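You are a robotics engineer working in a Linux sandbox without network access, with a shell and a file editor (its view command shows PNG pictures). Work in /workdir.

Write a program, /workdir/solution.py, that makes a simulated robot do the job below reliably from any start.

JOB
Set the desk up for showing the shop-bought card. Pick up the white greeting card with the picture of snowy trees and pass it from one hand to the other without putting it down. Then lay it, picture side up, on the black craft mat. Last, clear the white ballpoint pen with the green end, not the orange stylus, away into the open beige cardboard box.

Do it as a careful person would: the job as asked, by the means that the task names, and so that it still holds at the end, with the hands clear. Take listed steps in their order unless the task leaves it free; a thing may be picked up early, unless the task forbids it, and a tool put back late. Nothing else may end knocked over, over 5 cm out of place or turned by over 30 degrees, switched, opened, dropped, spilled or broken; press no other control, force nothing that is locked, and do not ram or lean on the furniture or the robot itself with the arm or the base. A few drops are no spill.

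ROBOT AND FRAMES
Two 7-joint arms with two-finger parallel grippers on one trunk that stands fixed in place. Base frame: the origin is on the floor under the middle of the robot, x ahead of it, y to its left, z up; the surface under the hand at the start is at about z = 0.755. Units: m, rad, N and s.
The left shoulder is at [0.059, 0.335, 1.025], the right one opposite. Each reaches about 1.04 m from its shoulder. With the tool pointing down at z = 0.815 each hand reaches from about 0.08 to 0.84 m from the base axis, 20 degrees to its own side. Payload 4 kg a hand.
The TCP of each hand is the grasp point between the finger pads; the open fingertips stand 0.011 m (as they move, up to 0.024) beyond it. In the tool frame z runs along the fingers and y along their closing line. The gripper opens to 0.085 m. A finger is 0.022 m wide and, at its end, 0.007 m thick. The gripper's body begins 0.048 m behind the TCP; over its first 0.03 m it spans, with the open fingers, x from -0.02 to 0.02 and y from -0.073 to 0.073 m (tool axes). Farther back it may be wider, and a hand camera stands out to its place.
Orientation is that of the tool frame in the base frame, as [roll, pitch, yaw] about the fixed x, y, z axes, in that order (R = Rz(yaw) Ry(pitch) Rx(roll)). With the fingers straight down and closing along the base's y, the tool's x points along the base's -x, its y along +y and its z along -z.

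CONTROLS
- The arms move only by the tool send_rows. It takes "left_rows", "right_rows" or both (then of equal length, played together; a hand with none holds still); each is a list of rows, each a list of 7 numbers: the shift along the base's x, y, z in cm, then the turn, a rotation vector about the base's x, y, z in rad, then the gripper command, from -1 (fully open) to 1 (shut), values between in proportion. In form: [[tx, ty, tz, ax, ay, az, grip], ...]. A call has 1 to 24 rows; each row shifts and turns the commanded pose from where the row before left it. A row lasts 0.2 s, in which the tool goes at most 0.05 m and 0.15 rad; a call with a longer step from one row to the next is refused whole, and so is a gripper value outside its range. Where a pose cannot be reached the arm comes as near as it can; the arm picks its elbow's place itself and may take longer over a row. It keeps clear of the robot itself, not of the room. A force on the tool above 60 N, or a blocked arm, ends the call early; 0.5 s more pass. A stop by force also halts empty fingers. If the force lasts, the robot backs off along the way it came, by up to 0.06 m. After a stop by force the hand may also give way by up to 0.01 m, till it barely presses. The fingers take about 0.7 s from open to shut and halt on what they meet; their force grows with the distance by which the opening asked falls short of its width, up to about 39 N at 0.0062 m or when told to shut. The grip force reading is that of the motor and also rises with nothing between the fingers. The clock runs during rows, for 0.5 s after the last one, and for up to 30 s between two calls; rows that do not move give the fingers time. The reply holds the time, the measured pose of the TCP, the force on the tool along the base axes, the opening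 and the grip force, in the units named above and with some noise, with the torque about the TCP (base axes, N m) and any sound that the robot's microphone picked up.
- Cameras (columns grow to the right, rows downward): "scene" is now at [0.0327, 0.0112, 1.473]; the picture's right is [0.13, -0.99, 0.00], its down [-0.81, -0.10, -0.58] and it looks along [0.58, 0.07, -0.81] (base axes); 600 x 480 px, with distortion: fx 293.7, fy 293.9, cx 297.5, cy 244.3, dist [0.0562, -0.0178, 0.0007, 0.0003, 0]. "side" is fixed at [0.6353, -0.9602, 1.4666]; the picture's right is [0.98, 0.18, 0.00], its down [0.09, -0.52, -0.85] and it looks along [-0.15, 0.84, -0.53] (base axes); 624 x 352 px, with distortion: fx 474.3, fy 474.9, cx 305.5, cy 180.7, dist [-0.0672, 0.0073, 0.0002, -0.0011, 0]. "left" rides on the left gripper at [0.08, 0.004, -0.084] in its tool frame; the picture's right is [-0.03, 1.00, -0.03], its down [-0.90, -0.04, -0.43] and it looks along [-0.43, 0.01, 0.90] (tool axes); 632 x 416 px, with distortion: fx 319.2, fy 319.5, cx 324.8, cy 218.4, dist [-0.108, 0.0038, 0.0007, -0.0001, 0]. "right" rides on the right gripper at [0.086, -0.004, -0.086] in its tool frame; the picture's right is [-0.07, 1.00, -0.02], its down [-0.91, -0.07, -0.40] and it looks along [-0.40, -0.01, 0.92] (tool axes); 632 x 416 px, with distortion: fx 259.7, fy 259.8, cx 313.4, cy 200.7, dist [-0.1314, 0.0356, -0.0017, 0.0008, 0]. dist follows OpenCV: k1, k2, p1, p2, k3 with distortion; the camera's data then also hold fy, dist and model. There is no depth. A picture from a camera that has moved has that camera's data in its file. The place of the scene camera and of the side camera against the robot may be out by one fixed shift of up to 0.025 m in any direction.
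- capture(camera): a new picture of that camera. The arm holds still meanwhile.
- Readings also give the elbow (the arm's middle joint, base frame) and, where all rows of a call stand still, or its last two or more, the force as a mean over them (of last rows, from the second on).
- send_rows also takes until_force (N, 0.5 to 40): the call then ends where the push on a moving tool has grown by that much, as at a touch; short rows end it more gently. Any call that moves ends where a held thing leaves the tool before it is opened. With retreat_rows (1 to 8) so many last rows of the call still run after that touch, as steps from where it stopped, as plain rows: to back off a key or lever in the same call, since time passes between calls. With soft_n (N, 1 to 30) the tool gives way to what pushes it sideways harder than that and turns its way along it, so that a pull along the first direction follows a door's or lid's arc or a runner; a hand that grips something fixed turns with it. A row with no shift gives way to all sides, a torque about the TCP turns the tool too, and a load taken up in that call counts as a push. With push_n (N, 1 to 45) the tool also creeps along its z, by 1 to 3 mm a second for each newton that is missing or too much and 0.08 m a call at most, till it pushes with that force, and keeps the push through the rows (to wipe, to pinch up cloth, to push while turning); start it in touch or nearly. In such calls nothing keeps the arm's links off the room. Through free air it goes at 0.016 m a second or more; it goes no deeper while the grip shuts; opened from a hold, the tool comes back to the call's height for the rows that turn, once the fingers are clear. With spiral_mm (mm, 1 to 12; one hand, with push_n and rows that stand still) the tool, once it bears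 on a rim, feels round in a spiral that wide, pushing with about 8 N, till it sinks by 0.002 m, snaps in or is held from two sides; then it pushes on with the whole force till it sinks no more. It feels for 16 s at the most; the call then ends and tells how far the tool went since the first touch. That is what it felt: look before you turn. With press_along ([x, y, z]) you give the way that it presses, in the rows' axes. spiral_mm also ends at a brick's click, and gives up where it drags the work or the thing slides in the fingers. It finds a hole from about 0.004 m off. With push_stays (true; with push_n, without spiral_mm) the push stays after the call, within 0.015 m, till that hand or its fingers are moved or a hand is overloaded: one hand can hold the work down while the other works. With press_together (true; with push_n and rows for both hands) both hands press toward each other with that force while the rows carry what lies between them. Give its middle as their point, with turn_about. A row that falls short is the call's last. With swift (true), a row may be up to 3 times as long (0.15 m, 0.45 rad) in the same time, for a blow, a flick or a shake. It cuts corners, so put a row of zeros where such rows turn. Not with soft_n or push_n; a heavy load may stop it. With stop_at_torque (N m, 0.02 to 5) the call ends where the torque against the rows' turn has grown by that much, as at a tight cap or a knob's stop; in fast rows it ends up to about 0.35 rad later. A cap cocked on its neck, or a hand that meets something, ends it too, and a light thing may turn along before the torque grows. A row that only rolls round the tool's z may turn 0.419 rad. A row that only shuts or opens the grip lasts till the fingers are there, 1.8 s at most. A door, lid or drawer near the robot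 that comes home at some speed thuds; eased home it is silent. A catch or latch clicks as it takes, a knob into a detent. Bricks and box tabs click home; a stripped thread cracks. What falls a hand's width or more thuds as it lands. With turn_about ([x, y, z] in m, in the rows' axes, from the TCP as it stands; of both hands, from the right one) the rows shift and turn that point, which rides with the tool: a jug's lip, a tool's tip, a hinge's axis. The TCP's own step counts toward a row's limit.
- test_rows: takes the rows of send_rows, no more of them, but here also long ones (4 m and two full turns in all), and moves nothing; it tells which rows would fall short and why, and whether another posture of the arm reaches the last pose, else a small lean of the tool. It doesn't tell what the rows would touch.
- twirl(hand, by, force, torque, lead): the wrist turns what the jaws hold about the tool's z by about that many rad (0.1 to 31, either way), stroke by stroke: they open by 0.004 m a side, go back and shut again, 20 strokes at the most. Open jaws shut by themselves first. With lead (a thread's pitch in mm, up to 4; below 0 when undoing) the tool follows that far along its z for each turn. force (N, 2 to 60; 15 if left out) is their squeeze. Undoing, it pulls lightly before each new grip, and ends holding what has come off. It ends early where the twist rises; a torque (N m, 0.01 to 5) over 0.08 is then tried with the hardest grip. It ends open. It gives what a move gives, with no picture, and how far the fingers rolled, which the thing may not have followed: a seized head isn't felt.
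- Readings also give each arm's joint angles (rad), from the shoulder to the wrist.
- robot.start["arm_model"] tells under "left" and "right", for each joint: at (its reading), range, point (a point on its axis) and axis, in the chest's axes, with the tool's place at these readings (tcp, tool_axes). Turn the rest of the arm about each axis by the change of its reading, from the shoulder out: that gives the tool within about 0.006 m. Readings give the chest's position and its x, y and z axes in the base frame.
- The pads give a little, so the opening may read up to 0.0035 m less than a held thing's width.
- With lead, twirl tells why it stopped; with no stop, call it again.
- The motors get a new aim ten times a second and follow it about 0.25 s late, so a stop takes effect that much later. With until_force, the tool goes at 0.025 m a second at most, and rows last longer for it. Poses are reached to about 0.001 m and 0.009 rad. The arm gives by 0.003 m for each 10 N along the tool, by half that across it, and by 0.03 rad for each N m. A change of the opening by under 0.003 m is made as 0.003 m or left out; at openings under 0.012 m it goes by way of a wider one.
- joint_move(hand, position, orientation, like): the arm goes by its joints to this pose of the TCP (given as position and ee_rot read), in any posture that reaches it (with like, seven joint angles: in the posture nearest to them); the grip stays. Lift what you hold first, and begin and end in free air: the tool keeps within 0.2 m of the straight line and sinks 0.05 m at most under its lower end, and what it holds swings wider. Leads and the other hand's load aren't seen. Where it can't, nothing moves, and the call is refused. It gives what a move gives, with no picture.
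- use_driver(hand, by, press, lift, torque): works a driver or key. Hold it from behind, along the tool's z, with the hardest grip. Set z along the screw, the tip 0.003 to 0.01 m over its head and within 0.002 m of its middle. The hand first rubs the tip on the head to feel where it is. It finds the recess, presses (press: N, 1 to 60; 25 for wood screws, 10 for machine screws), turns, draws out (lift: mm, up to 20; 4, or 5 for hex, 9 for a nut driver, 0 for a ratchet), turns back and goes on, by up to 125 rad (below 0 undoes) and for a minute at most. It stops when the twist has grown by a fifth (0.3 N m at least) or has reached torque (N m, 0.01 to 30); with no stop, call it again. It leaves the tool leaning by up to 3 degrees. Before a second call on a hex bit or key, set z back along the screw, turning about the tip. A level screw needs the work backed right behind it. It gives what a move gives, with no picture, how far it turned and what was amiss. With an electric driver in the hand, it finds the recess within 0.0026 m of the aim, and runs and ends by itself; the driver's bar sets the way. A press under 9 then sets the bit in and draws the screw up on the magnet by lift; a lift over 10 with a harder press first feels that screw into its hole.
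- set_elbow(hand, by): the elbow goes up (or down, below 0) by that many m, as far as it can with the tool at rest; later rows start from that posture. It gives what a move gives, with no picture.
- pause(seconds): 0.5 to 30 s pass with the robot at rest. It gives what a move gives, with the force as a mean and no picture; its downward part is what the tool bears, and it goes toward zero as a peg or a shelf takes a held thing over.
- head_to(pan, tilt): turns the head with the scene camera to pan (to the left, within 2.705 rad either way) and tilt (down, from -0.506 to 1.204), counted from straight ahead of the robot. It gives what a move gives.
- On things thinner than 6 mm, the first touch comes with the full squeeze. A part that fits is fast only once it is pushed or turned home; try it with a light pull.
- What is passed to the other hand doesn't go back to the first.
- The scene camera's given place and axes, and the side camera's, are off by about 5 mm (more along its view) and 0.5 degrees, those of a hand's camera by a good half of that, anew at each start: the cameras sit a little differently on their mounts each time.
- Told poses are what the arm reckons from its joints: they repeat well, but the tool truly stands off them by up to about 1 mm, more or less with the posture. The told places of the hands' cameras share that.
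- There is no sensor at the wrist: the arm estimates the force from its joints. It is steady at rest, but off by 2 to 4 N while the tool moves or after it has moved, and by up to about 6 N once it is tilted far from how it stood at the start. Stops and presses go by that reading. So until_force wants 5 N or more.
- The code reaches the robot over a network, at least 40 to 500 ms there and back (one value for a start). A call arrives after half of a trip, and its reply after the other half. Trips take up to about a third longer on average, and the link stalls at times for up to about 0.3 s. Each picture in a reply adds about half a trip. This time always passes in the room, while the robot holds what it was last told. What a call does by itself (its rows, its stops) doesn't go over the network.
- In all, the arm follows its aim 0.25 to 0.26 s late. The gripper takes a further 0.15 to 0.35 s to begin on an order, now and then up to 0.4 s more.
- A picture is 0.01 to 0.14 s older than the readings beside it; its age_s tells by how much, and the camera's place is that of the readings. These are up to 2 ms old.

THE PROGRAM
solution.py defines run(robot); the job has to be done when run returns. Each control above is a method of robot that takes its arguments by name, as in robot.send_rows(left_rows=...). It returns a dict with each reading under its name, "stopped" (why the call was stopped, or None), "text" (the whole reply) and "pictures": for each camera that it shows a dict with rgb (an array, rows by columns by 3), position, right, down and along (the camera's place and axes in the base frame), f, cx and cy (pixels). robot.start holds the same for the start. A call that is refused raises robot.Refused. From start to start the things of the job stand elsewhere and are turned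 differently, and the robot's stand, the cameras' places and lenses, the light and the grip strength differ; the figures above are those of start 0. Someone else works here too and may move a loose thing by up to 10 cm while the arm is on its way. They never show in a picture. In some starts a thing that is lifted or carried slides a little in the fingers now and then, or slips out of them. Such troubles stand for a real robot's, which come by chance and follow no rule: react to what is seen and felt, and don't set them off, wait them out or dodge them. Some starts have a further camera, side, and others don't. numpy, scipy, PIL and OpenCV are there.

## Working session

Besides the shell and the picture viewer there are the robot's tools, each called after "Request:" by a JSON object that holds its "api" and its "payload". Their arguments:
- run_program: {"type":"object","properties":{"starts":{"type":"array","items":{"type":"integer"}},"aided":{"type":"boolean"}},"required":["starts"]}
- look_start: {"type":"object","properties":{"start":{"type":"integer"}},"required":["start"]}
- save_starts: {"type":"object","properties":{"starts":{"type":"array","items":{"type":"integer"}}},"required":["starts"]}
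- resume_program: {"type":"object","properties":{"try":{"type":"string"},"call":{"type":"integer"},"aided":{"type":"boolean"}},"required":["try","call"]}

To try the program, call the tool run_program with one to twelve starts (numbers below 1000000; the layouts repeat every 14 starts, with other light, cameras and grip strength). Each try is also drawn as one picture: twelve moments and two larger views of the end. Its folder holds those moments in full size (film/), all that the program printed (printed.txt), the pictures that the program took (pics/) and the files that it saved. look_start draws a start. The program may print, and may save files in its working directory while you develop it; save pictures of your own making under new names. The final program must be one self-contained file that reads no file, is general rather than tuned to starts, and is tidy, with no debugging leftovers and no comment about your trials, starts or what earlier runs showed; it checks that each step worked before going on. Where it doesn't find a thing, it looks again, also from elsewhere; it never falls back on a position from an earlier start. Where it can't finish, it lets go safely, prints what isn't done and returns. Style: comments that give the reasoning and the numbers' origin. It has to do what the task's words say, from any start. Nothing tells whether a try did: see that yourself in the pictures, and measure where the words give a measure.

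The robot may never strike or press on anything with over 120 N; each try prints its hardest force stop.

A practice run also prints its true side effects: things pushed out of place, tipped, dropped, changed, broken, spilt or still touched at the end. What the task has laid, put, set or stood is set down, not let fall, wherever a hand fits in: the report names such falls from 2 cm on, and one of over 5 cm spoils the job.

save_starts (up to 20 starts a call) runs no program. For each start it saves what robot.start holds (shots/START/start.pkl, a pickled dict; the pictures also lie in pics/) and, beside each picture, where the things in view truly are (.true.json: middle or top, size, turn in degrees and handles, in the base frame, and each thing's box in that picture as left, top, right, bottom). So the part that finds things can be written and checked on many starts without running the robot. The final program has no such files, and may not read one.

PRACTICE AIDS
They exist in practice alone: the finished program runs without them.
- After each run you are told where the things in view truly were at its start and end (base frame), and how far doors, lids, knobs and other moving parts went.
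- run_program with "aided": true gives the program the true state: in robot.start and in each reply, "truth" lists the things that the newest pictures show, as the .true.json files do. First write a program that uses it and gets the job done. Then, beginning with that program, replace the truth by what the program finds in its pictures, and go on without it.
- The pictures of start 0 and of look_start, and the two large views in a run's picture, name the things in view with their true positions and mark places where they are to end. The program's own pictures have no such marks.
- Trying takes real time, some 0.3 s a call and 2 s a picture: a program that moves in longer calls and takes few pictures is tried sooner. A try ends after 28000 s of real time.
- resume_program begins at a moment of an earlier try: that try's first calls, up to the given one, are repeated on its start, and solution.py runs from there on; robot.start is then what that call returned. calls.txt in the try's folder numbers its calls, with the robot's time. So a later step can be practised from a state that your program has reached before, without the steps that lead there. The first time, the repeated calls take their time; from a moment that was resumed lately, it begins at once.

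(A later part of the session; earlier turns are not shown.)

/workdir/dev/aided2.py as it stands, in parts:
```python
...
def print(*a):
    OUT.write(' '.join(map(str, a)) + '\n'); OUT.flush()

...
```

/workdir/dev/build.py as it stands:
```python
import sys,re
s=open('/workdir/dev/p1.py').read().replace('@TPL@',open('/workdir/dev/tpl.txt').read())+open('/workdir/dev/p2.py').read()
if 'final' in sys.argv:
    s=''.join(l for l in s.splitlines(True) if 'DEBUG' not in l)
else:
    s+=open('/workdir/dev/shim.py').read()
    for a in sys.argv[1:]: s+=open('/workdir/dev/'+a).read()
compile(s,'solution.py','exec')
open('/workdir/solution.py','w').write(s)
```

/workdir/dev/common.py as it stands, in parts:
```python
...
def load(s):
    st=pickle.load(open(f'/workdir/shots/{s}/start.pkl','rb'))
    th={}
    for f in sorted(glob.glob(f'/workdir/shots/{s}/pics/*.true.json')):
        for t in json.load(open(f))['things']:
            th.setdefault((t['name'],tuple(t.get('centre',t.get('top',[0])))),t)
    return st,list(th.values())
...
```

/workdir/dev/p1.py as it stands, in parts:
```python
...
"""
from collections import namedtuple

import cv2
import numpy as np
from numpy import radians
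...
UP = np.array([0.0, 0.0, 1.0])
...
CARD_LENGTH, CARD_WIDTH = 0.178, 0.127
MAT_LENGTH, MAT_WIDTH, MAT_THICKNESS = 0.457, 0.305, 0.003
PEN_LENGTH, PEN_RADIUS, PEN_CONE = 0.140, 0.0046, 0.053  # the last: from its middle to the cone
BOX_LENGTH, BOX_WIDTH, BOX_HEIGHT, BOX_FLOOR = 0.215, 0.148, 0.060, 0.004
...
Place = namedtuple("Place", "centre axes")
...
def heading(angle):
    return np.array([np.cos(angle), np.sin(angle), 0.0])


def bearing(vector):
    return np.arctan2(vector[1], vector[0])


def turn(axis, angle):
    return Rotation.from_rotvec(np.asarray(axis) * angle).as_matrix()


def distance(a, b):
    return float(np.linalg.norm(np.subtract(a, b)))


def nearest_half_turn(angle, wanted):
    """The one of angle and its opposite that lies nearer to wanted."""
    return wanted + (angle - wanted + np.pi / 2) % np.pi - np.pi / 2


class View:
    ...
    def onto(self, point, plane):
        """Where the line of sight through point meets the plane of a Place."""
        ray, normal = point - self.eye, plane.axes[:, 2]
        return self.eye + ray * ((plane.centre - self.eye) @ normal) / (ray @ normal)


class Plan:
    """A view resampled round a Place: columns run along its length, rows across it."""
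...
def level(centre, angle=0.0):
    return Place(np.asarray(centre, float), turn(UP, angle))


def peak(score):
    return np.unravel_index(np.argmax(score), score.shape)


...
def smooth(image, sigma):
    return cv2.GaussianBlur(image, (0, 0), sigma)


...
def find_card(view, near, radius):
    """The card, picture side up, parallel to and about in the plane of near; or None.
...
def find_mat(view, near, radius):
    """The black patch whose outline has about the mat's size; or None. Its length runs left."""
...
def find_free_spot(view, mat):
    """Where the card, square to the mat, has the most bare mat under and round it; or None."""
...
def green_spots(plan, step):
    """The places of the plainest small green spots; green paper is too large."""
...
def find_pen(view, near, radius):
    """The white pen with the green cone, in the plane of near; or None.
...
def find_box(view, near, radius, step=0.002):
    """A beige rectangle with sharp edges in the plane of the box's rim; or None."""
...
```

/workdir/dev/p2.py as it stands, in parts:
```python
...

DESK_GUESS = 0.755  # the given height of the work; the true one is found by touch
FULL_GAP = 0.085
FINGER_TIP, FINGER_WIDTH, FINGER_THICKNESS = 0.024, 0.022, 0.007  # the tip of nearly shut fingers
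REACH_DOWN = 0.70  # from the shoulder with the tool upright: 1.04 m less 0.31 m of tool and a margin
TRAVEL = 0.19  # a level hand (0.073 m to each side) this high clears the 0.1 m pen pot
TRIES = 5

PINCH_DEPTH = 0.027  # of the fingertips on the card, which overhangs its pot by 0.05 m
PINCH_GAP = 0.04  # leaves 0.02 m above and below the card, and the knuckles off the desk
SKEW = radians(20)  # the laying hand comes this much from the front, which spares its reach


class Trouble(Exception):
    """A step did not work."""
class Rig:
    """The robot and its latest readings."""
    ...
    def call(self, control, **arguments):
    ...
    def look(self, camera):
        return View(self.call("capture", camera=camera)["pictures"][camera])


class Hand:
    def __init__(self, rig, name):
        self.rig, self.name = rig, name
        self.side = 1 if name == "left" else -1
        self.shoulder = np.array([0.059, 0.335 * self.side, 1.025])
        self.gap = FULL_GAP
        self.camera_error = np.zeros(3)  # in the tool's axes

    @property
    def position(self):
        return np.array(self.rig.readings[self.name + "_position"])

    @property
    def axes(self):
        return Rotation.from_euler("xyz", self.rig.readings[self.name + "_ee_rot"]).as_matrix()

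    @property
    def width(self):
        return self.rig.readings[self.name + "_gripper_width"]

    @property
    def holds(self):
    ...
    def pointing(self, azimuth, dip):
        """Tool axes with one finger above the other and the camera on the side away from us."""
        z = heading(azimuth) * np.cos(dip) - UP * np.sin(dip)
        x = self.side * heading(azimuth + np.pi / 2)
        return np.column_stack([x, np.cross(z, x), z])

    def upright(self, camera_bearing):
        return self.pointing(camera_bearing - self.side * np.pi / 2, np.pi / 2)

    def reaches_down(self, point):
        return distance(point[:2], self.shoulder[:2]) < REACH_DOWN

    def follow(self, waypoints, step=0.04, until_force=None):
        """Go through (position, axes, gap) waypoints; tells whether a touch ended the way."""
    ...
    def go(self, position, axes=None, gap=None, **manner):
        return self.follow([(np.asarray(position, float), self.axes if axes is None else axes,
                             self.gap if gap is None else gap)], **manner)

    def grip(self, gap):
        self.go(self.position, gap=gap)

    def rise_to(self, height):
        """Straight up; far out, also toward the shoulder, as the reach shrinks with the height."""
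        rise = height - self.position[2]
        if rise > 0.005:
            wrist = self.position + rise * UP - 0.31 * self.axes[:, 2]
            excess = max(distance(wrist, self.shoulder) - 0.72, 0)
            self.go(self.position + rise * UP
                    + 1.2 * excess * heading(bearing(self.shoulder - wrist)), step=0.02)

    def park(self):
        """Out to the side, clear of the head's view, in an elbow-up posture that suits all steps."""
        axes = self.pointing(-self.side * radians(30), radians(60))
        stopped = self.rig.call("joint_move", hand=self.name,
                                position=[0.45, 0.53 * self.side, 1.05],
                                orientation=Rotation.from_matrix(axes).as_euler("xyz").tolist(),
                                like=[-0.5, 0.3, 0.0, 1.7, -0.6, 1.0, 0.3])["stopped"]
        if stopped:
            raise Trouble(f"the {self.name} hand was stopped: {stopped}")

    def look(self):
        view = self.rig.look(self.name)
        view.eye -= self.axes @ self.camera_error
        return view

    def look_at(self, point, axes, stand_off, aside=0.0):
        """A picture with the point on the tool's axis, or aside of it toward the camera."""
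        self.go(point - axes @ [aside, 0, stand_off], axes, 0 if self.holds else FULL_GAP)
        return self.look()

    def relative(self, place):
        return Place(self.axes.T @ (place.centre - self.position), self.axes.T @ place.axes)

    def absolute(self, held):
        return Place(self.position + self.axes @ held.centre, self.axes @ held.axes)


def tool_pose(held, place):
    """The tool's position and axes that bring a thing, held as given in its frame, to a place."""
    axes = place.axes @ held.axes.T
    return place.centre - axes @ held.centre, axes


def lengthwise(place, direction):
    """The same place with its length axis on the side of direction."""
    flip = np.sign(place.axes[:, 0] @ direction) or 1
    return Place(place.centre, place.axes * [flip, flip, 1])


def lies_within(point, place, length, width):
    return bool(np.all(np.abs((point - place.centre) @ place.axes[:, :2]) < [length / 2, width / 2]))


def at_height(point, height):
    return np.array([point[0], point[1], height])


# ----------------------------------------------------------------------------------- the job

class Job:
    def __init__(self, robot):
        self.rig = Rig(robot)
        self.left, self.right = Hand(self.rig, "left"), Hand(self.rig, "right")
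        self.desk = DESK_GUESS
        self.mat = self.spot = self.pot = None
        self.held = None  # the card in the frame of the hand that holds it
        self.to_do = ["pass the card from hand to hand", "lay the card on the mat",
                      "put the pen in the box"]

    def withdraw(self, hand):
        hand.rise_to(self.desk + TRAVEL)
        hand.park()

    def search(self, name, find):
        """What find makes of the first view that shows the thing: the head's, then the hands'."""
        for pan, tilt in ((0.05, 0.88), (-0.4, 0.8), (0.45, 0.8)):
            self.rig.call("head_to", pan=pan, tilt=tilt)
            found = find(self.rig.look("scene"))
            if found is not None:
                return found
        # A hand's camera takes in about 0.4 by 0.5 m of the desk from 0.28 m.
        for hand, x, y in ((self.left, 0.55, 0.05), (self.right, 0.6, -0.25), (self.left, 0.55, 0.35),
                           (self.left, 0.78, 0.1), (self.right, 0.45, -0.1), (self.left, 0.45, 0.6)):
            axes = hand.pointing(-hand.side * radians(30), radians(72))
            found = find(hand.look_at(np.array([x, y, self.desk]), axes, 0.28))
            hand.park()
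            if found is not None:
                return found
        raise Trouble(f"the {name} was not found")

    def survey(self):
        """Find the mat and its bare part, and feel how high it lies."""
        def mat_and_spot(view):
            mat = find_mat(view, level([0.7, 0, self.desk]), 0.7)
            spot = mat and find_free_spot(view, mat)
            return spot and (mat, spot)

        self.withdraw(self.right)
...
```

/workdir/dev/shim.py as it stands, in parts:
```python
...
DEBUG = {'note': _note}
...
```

```bash
cd /workdir/dev; python3 -c "
from common import *
print(load(0)[0]['arm_model']['left']['range'])"
python3 - <<'E'
s=open('p2.py').read()
s=s[:s.index('# ----------------------------------------------------------------------------------- the job')]
s=s.replace('''DESK_GUESS = 0.755  # the given height of the work; the true one is found by touch
FULL_GAP = 0.085
FINGER_TIP, FINGER_WIDTH, FINGER_THICKNESS = 0.024, 0.022, 0.007  # the tip of nearly shut fingers
REACH_DOWN = 0.70  # from the shoulder with the tool upright: 1.04 m less 0.31 m of tool and a margin
TRAVEL = 0.19  # a level hand (0.073 m to each side) this high clears the 0.1 m pen pot
TRIES = 5

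PINCH_DEPTH = 0.027  # of the fingertips on the card, which overhangs its pot by 0.05 m
PINCH_GAP = 0.04  # leaves 0.02 m above and below the card, and the knuckles off the desk
SKEW = radians(20)  # the laying hand comes this much from the front, which spares its reach
''','''FULL_GAP = 0.085
FINGER_TIP, FINGER_THICKNESS = 0.024, 0.007  # the first: beyond the TCP, with the fingers shut
TOOL_LENGTH = 0.31  # from the wrist joint to the TCP
ARM_LENGTH = 0.72  # from the shoulder to the wrist joint, with the elbow not quite straight
''')
s=s.replace('''    def reaches_down(self, point):
        return distance(point[:2], self.shoulder[:2]) < REACH_DOWN
''','''    def reaches_down(self, point):
        """Whether the upright tool gets there; 0.02 m are kept for lifting it."""
        return distance(point[:2], self.shoulder[:2]) < ARM_LENGTH - 0.02
''')
s=s.replace("rise * UP - 0.31 * self.axes[:, 2]","rise * UP - TOOL_LENGTH * self.axes[:, 2]").replace("self.shoulder) - 0.72, 0)","self.shoulder) - ARM_LENGTH, 0)")
s=s.replace('''    def rise_to(self, height):''','''    def touch_down(self, lowest):
        """Lower the fingertips gently till they touch, and tell at what height; or None."""
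        # 6 N stand clear of the force estimate's error, which is up to 4 N in motion.
        if self.go(self.position + (lowest - self.tip[2]) * UP, step=0.002, until_force=6):
            return self.tip[2]
        return None

    def back_off(self, length):
        self.go(self.position - length * self.axes[:, 2], step=0.015)

    def rise_to(self, height):''')
s=s.replace('''    @property
    def width(self):''','''    @property
    def tip(self):
        return self.position + FINGER_TIP * self.axes[:, 2]

    @property
    def width(self):''')
a=s.index("    def park(self):"); b=s.index("    def look(self):\n        view")
s=s[:a]+'''    def park(self):
        """Out to the side, clear of the head's view, with the elbow up and the wrist unwound."""
        position = [0.45, 0.53 * self.side, 1.05]
        axes = self.pointing(-self.side * radians(30), radians(60))
        if distance(self.position, position) < 0.005:
            return
        try:
            self.rig.call("joint_move", hand=self.name, position=position,
                          orientation=Rotation.from_matrix(axes).as_euler("xyz").tolist(),
                          like=[-0.5, 0.3, 0.0, 1.7, -0.6, 1.0, 0.3])
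        except Trouble:
            self.go(position, axes)
        if distance(self.position, position) > 0.02:
            raise Trouble(f"the {self.name} hand did not get out of the way")

'''+s[b:]
s+='''# ----------------------------------------------------------------------------------- the job

PASS, LAY, CLEAR = ("pass the card from hand to hand", "lay the card on the mat",
                    "put the pen in the box")
MOST_SETBACKS = 10

DESK_GUESS = 0.755  # the given height of the work; the true one is found by touch
TRAVEL = 0.19  # a level hand (0.073 m to each side) this high clears the 0.1 m pen pot
PINCH_DEPTH = 0.027  # of the fingertips on the card, which overhangs the pot by 0.05 m
PINCH_GAP = 0.04  # leaves 0.02 m above and below the card, and the knuckles off the desk
SKEW = radians(20)  # the laying hand comes this much from the front, which spares its reach
PEN_GAP = 0.028  # leaves 0.009 m beside the pen, twice the error of a hand's camera


class Job:
    def __init__(self, robot):
        self.rig = Rig(robot)
        self.hands = self.left, self.right = Hand(self.rig, "left"), Hand(self.rig, "right")
        self.to_do = [PASS, LAY, CLEAR]
        self.setbacks = 0
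        self.desk = DESK_GUESS
        self.mat = self.spot = self.box = None
        self.held = None  # the load's place in the frame of the hand that holds it
        self.origin = None  # where the load was taken from
        self.pen_handled = False

    @property
    def holder(self):
        return next((hand for hand in self.hands if hand.holds), None)

    def varied(self, degrees):
        """A viewing angle that changes with each setback, to get round a glare or a shadow."""
        return radians(degrees + (0, 10, -7)[self.setbacks % 3])

    def withdraw(self, hand):
        hand.rise_to(self.desk + TRAVEL)
        hand.park()

    def search(self, name, find, height):
        """What find makes of the first view that shows the thing: the head's, then the hands'."""
        work_area = level([0.6, 0.05, self.desk + height]), 0.6  # all that the hands reach
        for hand in self.hands:
            self.withdraw(hand)
        for pan, tilt in ((0.05, 50), (-0.4, 46), (0.45, 46)):
            self.rig.call("head_to", pan=pan, tilt=self.varied(tilt))
            found = find(self.rig.look("scene"), *work_area)
            if found:
                return found
        # A hand's camera takes in about 0.4 by 0.5 m of the desk from 0.28 m.
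        for hand, x, y in ((self.left, 0.55, 0.05), (self.right, 0.6, -0.25),
                           (self.left, 0.5, 0.35), (self.left, 0.78, 0.1),
                           (self.right, 0.42, -0.05), (self.left, 0.45, 0.6)):
            axes = hand.pointing(-hand.side * radians(30), self.varied(72))
            found = find(hand.look_at(np.array([x, y, self.desk]), axes, 0.28), *work_area)
            hand.park()
            if found:
                return found
        raise Trouble(f"{name} was not found")

    def survey(self):
        """Find the mat and its bare part, and feel how high it lies."""
        def mat_and_spot(view, *area):
            mat = find_mat(view, *area)
            spot = mat and find_free_spot(view, mat)
            return spot and (mat, spot)

        mat, spot = self.search("the mat", mat_and_spot, 0)
        hand = self.left
        axes = hand.pointing(radians(-20), radians(70))
        touching = spot.centre - FINGER_TIP * axes[:, 2]
        hand.follow([(touching + height * UP, axes, 0) for height in (0.15, 0.03)])
        # The force estimate may jump in free air, but not twice at one height.
        first = hand.touch_down(DESK_GUESS - 0.04)
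        hand.go(hand.position + 0.005 * UP)
        second = hand.touch_down(DESK_GUESS - 0.04)
        if not (first and second and abs(first - second) < 0.002):
            raise Trouble("the mat was not felt")
        top = second - 0.001  # the leaning fingers touch with an edge, 1 mm below their middle
        DEBUG['note']('top', top, first - second)
        self.desk = top - MAT_THICKNESS
        self.mat, self.spot = (Place(at_height(p.centre, top), p.axes) for p in (mat, spot))

    def measure_card(self, hand, card):
        """The card's place from two close views.

        The camera's mounting error turns with the hand while the card stays, so two views from
        different dips give both.
        """
        seen, equations = [], []
        hand.camera_error = np.zeros(3)
        for dip in (68, 28):
            axes = hand.pointing(-hand.side * radians(45), self.varied(dip))
            card = find_card(hand.look_at(card.centre, axes, 0.2, -0.01), card, 0.13)
            if not card:
                raise Trouble("the card did not show from close by")
            seen.append(card.centre)
            equations.append(np.hstack([np.eye(3), hand.axes]))
        # Along the axis of the turn the two cannot be told apart; there the error counts as none.
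        equations.append(np.hstack([np.zeros((3, 3)), 0.1 * np.eye(3)]))
        equations, values = np.vstack(equations), np.concatenate([*seen, np.zeros(3)])
        solution = np.linalg.lstsq(equations, values, rcond=None)[0]
        # A mounting error of some 5 mm cannot account for more than these differences.
        if distance(*seen) > 0.012 or distance(equations @ solution, values) > 0.003:
            raise Trouble("the two views of the card disagree")
        hand.camera_error = solution[3:]
        DEBUG['note']('card', solution[:3], 'camerr', solution[3:], distance(equations @ solution, values))
        return Place(solution[:3], card.axes)

    def card_from_head(self, card):
        """Where in the card's plane the head sees its middle; or None if a hand hides it."""
        view = self.rig.look("scene")
        seen = find_card(view, card, 0.14)
        DEBUG['note']('head', DEBUG['card'], seen and view.onto(seen.centre, card))
        return seen and Place(view.onto(seen.centre, card), seen.axes)

    def pick_card(self):
        hand = self.right
        card = self.measure_card(hand, self.search("the card", find_card, 0.06))
        card = lengthwise(card, heading(radians(55)))
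        # From the front right: the arm is at ease there, and clear of what stands further right.
        length_bearing = bearing(card.axes[:, 0])
        azimuth = np.clip(length_bearing - radians(40), radians(35), radians(60))
        axes = hand.pointing(azimuth, 0)
        # Slanting fingers go toward the card's near corner, where the round pot leaves more room.
        tip = card.centre + card.axes @ [PINCH_DEPTH - CARD_LENGTH / 2,
                                         0.03 * np.sin(length_bearing - azimuth), 0]
        # Rather a little high, which lifts the card, than low, which would bend it over the rim.
        position = tip - FINGER_TIP * axes[:, 2] + 0.0015 * UP
        # The level hand sees the card edge on, so the head watches that it stays where it was.
        before = self.card_from_head(card)
        for short, step in ((0.08, 0.04), (0, 0.012)):
            hand.go(position - short * axes[:, 2], axes, PINCH_GAP, step=step)
            now = self.card_from_head(card)
            if before and now and distance(before.centre, now.centre) > 0.008:
                raise Trouble("the card has moved")
        hand.grip(0)
        if not hand.holds or hand.width > 0.003:
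            hand.grip(PINCH_GAP)
            raise Trouble("the fingers missed the card")
        self.origin = Place(at_height(card.centre, hand.position[2]), card.axes)
        self.held = hand.relative(self.origin)

    def see_held_card(self, holder, view):
        """Measure anew how the card sits in the fingers, in whose middle plane it has to lie."""
        expected = holder.absolute(self.held)
        card = find_card(view, expected, 0.08)
        if not card:
            raise Trouble("the card did not show in the hand")
        card = lengthwise(Place(view.onto(card.centre, expected), card.axes), expected.axes[:, 0])
        DEBUG['note']('held shift', card.centre - expected.centre, np.degrees(bearing(expected.axes.T @ card.axes[:, 0])), DEBUG['card'])
        self.held = holder.relative(card)
        return card

    def pass_card(self):
        giver, taker = self.right, self.left
        giver.rise_to(self.desk + TRAVEL)
        # Between the shoulders and toward the mat, turned so that both hands point inward alike.
        grip_angle = bearing(self.held.axes[2])
        offered = level([0.67, 0.6 * self.spot.centre[1], self.desk + TRAVEL],
                        np.pi / 2 - (grip_angle + SKEW) / 2)
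        giver.go(*tool_pose(self.held, offered), step=0.03)
        axes = taker.pointing(bearing(-offered.axes[:, 0]) + SKEW, self.varied(40))
        card = self.see_held_card(giver, taker.look_at(offered.centre, axes, 0.19, -0.01))
        axes = taker.pointing(bearing(-card.axes[:, 0]) + SKEW, 0)
        position = (card.centre + (CARD_LENGTH / 2 - PINCH_DEPTH) * card.axes[:, 0]
                    - FINGER_TIP * axes[:, 2])
        taker.go(position - 0.06 * axes[:, 2], axes, PINCH_GAP)
        taker.go(position, axes, step=0.012)
        taker.grip(0)
        if not taker.holds:
            raise Trouble("the second hand missed the card")
        self.held = taker.relative(card)
        giver.grip(PINCH_GAP)
        self.to_do.remove(PASS)
        giver.back_off(0.09)

    def leaning(self, angle, lift=0.0):
        """The pose of the tool that leans the held card on its free end over the spot."""
        axes = turn(-self.spot.axes[:, 1], angle) @ self.spot.axes
        centre = self.spot.centre + CARD_LENGTH / 2 * (axes[:, 0] - self.spot.axes[:, 0])
        return tool_pose(self.held, Place(centre + lift * UP, axes))

    def lay_card(self):
        hand, watcher = self.left, self.right
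        # Hold the card out of the way while the free hand looks where the mat is bare.
        aside = at_height(self.spot.centre, self.desk + TRAVEL) + [-0.12, 0.17, 0]
        hand.rise_to(aside[2])
        hand.go(*tool_pose(self.held, Place(aside, self.spot.axes)), step=0.03)
        axes = watcher.pointing(radians(45), self.varied(52))
        spot = find_free_spot(watcher.look_at(self.spot.centre, axes, 0.33, -0.01), self.mat)
        if not spot:
            raise Trouble("no room for the card showed on the mat")
        DEBUG['note']('spot', spot.centre, DEBUG['spot'])
        self.spot = spot
        self.let_card_down(hand, watcher)

    def let_card_down(self, hand, watcher=None):
        """Stand the card's free end on the mat, open, and lower its other end on the lower finger.

        At the first lean the gripper clears the mat, yet the card does not skid. The hand steepens
        to the last as it sinks, which keeps its knuckles up while the fingertip reaches the mat.
        """
        first, last, gap = radians(22), radians(40), 0.035
        hand.follow([(*self.leaning(first, lift), 0) for lift in (0.09, 0.02)], step=0.025)
        if watcher:
            # Card and spot are seen from one pose, so that the camera's error drops out.
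            self.see_held_card(hand, watcher.look())
        hand.go(*self.leaning(first, 0.0005), step=0.006)

        back, hinge = self.spot.axes[:, 0], -self.spot.axes[:, 1]
        along, across, _ = (FINGER_TIP * UP - self.held.centre) @ self.held.axes
        foot = self.spot.centre - CARD_LENGTH / 2 * back - across * hinge

        def under_edge(card_angle, hand_angle, overlap):
            """The waypoint at which the card's end rests that far up the lower finger."""
            edge = foot + CARD_LENGTH * turn(hinge, card_angle) @ back
            tip = edge + turn(hinge, hand_angle) @ (gap / 2 * UP - overlap * back)
            axes = self.leaning(hand_angle)[1]
            return tip - FINGER_TIP * axes[:, 2], axes, gap

        depth = CARD_LENGTH / 2 - along
        overlap = 0.75 * depth
        # The finger ends 0.006 m up: its skewed corner takes 0.002 m, the paper on the mat 0.001.
        edge_height = 0.006 + FINGER_THICKNESS * np.cos(last) + overlap * np.sin(last)
        stages = np.linspace([first, first + radians(3), depth],
                             [np.arcsin(edge_height / CARD_LENGTH), last, overlap], 12)
        hand.follow([under_edge(*stages[0])], step=0.004)
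        hand.follow([under_edge(*stage) for stage in stages[1:]])
        hand.go(hand.position + (overlap + 0.012) * back, step=0.003)
        hand.go(hand.position + 0.1 * UP - 0.06 * hand.axes[:, 2])

    def check_card(self):
        """The print has to show flat on the mat; only the picture side has it."""
        hand = self.right
        axes = hand.pointing(radians(45), self.varied(52))
        card = (find_card(hand.look_at(self.spot.centre, axes, 0.33, -0.01), self.spot, 0.15)
                or self.search("the card", find_card, MAT_THICKNESS))
        DEBUG['note']('laid', card.centre - self.spot.centre)
        if not lies_within(card.centre, self.mat, MAT_LENGTH - CARD_LENGTH / 2,
                           MAT_WIDTH - CARD_WIDTH / 2):
            raise Trouble("the card does not lie on the mat")
        self.to_do.remove(LAY)

    def measure_pen(self, hand, pen):
        """The pen's place from two looks on the way down, the last from just above it."""
        def seen():
            found = find_pen(hand.look(), pen, 0.2)
            DEBUG['note']('pen', found and found.centre, sorted(x[0] for x in DEBUG['pens'])[-2:])
            if not found:
                raise Trouble("the pen did not show from close by")
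            return found

        # The camera goes on the cone's side, where it can watch the cone while the pen is carried.
        hand.follow([(pen.centre + height * UP, hand.upright(bearing(pen.axes[:, 0])), FULL_GAP)
                     for height in (0.14,)])
        pen = seen()
        axes = hand.upright(bearing(pen.axes[:, 0]))
        hand.go(pen.centre + 0.13 * UP, axes, 0.045)
        if hand.go(pen.centre + 0.06 * UP, axes, step=0.005, until_force=7):
            raise Trouble("something is in the way to the pen")
        return seen()

    def pick_pen(self):
        self.box = self.search("the box", partial(find_box, step=0.004), BOX_HEIGHT)
        pen = self.search("the pen", find_pen, PEN_RADIUS)
        hand = max(self.hands, key=lambda h: (h.reaches_down(pen.centre),
                                              h.reaches_down(self.box.centre)))
        pen = self.measure_pen(hand, pen)
        axes = hand.upright(bearing(pen.axes[:, 0]))
        hand.follow([(pen.centre + height * UP, axes, PEN_GAP) for height in (0.055, 0.04)])
        floor = hand.touch_down(self.desk - 0.005)
        if floor and floor > self.desk + 1.5 * PEN_RADIUS:
            raise Trouble("the fingers did not get down beside the pen")
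        hand.go(hand.position + 0.001 * UP)  # the fingertips advance by as much as they shut
        hand.grip(0)
        if not PEN_RADIUS < hand.width < 3.5 * PEN_RADIUS:  # the barrel, or the barrel and clip
            hand.grip(PEN_GAP)
            raise Trouble("the fingers missed the pen")
        self.origin, self.held, self.pen_handled = pen, hand.relative(pen), True

    def see_held_pen(self, hand, view):
        """Measure by its cone how far the pen has slid along itself."""
        pen = hand.absolute(self.held)
        cone = Place(pen.centre + PEN_CONE * pen.axes[:, 0], pen.axes)
        for spot in green_spots(Plan(view, cone, 0.16, 0.06, 0.0015), 0.0015):
            if lies_within(spot, cone, 0.1, 0.02):
                slid = (spot - cone.centre) @ pen.axes[:, 0]
                DEBUG['note']('slid', slid)
                self.held = hand.relative(Place(pen.centre + slid * pen.axes[:, 0], pen.axes))
                return

    def look_into_box(self, hand):
        """Measure the box from above; its length then runs the way that turns the wrist least."""
        camera = nearest_half_turn(bearing(self.box.axes[:, 0]), hand.side * radians(10))
        view = hand.look_at(self.box.centre, hand.upright(camera),
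                            0.15 + 0.03 * (self.setbacks % 3), 0.03)
        box = find_box(view, self.box, 0.13)
        DEBUG['note']('box', box and box.centre, DEBUG['box'])
        if not box:
            raise Trouble("the box did not show from close by")
        self.box = lengthwise(box, heading(camera))
        return view

    def set_pen_down(self, hand, place, floor):
        """Lower the pen over a place till the fingers stand on what is there, and let go."""
        position, axes = tool_pose(self.held, place)
        hand.go(at_height(position, self.desk + BOX_HEIGHT + 0.045), axes)
        blocked = hand.go(at_height(position, floor + FINGER_TIP + 0.01), step=0.005, until_force=7)
        if blocked or not hand.touch_down(floor - 0.01):
            raise Trouble("the pen did not come down where it should")
        hand.grip(PEN_GAP)
        hand.rise_to(self.desk + 0.13)

    def put_pen(self):
        hand = self.holder
        hand.rise_to(self.desk + 0.13)
        if not hand.reaches_down(self.box.centre):
            # Neither hand reached both pen and box: leave the pen where the other gets at it.
            between = level([0.45, 0, self.desk])
            relay = self.search("room on the desk",
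                                lambda view, *_: find_bare_desk(view, between, 0.15), 0)
            self.set_pen_down(hand, Place(relay.centre, self.origin.axes), self.desk)
            return
        self.see_held_pen(hand, self.look_into_box(hand))
        self.set_pen_down(hand, self.box, self.desk + BOX_FLOOR)

    def check_pen(self):
        """Both ends of the pen have to show within the box's walls."""
        self.pen_handled = False
        hand = max(self.hands, key=lambda h: (h.reaches_down(self.box.centre),
                                              -distance(h.position, self.box.centre)))
        view = self.look_into_box(hand)
        floor = level(at_height(self.box.centre, self.desk + BOX_FLOOR + PEN_RADIUS))
        pen = find_pen(view, floor, 0.2)
        DEBUG['note']('pen in', pen and pen.centre, sorted(x[0] for x in DEBUG['pens'])[-2:])
        if not (pen and all(lies_within(pen.centre + end * PEN_LENGTH * pen.axes[:, 0],
                                        self.box, BOX_LENGTH, BOX_WIDTH) for end in (-0.45, 0.45))):
            raise Trouble("the pen does not lie in the box")
        self.to_do.remove(CLEAR)

    def next_step(self):
        """Chosen by what is done and what is held, so that any setback leads to the right step."""
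        if not self.spot:
            return self.survey
        if PASS in self.to_do:
            return self.pass_card if self.holder else self.pick_card
        if LAY in self.to_do:
            return self.lay_card if self.holder else self.check_card
        if self.holder:
            return self.put_pen
        return self.check_pen if self.pen_handled else self.pick_pen

    def clear_hands(self):
        """Take the empty hands away, first along their fingers, which may straddle something."""
        self.rig.call("pause", seconds=0.5)  # lets fingers that have lost their load shut
        for hand in self.hands:
            if not hand.holds:
                with suppress(Trouble):
                    if hand.position[2] < self.desk + TRAVEL + 0.01:
                        hand.grip(max(hand.gap, PEN_GAP))
                        hand.back_off(0.08)
                    self.withdraw(hand)

    def put_back(self, hand):
        """Set the hand's load down where it is known to lie safely."""
        if PASS in self.to_do:
            position, axes = tool_pose(self.held, self.origin)
            hand.go(at_height(position, self.desk + TRAVEL), axes, step=0.03)
            hand.go(position, step=0.005, until_force=7)
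            hand.grip(PINCH_GAP)
        elif LAY in self.to_do:
            self.let_card_down(hand)
        else:
            hand.rise_to(self.desk + 0.13)
            self.set_pen_down(hand, self.origin, self.desk)

    def do(self):
        while self.to_do and self.setbacks < MOST_SETBACKS:
            try:
                self.next_step()()
            except Trouble as trouble:
                print(f"Setback: {trouble}.")
                DEBUG['note']('SETBACK', trouble); self.rig.look('scene')
                self.setbacks += 1
                self.clear_hands()
        if self.holder:
            with suppress(Trouble):
                self.put_back(self.holder)
        self.clear_hands()
        print("Not done: " + "; ".join(self.to_do) + "." if self.to_do else "The job is done.")


def run(robot):
    Job(robot).do()
'''
open('p2.py','w').write(s)
s=open('p1.py').read()
s=s.replace("from collections import namedtuple\n","from collections import namedtuple\nfrom contextlib import suppress\nfrom functools import partial\n")
s+='''

def find_bare_desk(view, near, radius):
    """The place within radius of near that is farthest from all things and edges; or None."""
    step = 0.004
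    plan = Plan(view, near, 2 * radius + 0.3, 2 * radius + 0.3, step)
    grey = smooth(plan.grey, 1)
    bare = (grey > 0.6) & (np.abs(grey - smooth(grey, 0.02 / step)) < 0.08)
    room = cv2.distanceTransform(np.uint8(bare), cv2.DIST_L2, 3) * step
    best = peak(room * (np.linalg.norm(plan.points - near.centre, axis=2) < radius))
    DEBUG['room'] = room[best]; DEBUG['bare'] = bare
    return level(plan.points[best]) if room[best] > PEN_LENGTH / 2 + 0.02 else None
'''
open('p1.py','w').write(s)
E
cat > sm.py <<'E'
import sys,glob,re,numpy as np
for p in sys.argv[1:]:
  for d in sorted(glob.glob(f'/workdir/runs/{p}*'),key=lambda d:int(re.findall(r'start(\d+)',d)[0])):
    try: t=open(d+'/out.txt').read().split('\n')
    except Exception: continue
    ez={h:min([float(l.split('ez ')[1]) for l in t if l.startswith('.') and f' {h} [' in l] or [0]) for h in ('left','right')}
    def mm(l):
        return re.sub(r'-?\d\.\d*(e-?\d+)?',lambda m:str(round(float(m.group())*1000)),l)
    o=[re.sub(r'\s+',' ',mm(l)).replace('[ ','[').replace(' ]',']') for l in t if l and l[0] not in '.!' and not l.startswith(('spot','head','card'))]
    hs=[l for l in t if l.startswith('head')]
    ev=[l[:200] for l in t if l.startswith('!') and 'changed by as much' not in l]
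    print(d.split('/')[-1],f"ez {ez['left']:.2f} {ez['right']:.2f}",'head',[l.split()[1][1:4] for l in hs],' | '.join(o),*ev)
E
python3 build.py
```

```text
[[-3.05433, 3.05433], [-2.19911, 2.19911], [-3.05433, 3.05433], [0.03491, 2.53073], [-3.05433, 3.05433], [-2.04204, 2.04204], [-3.05433, 3.05433]]
```

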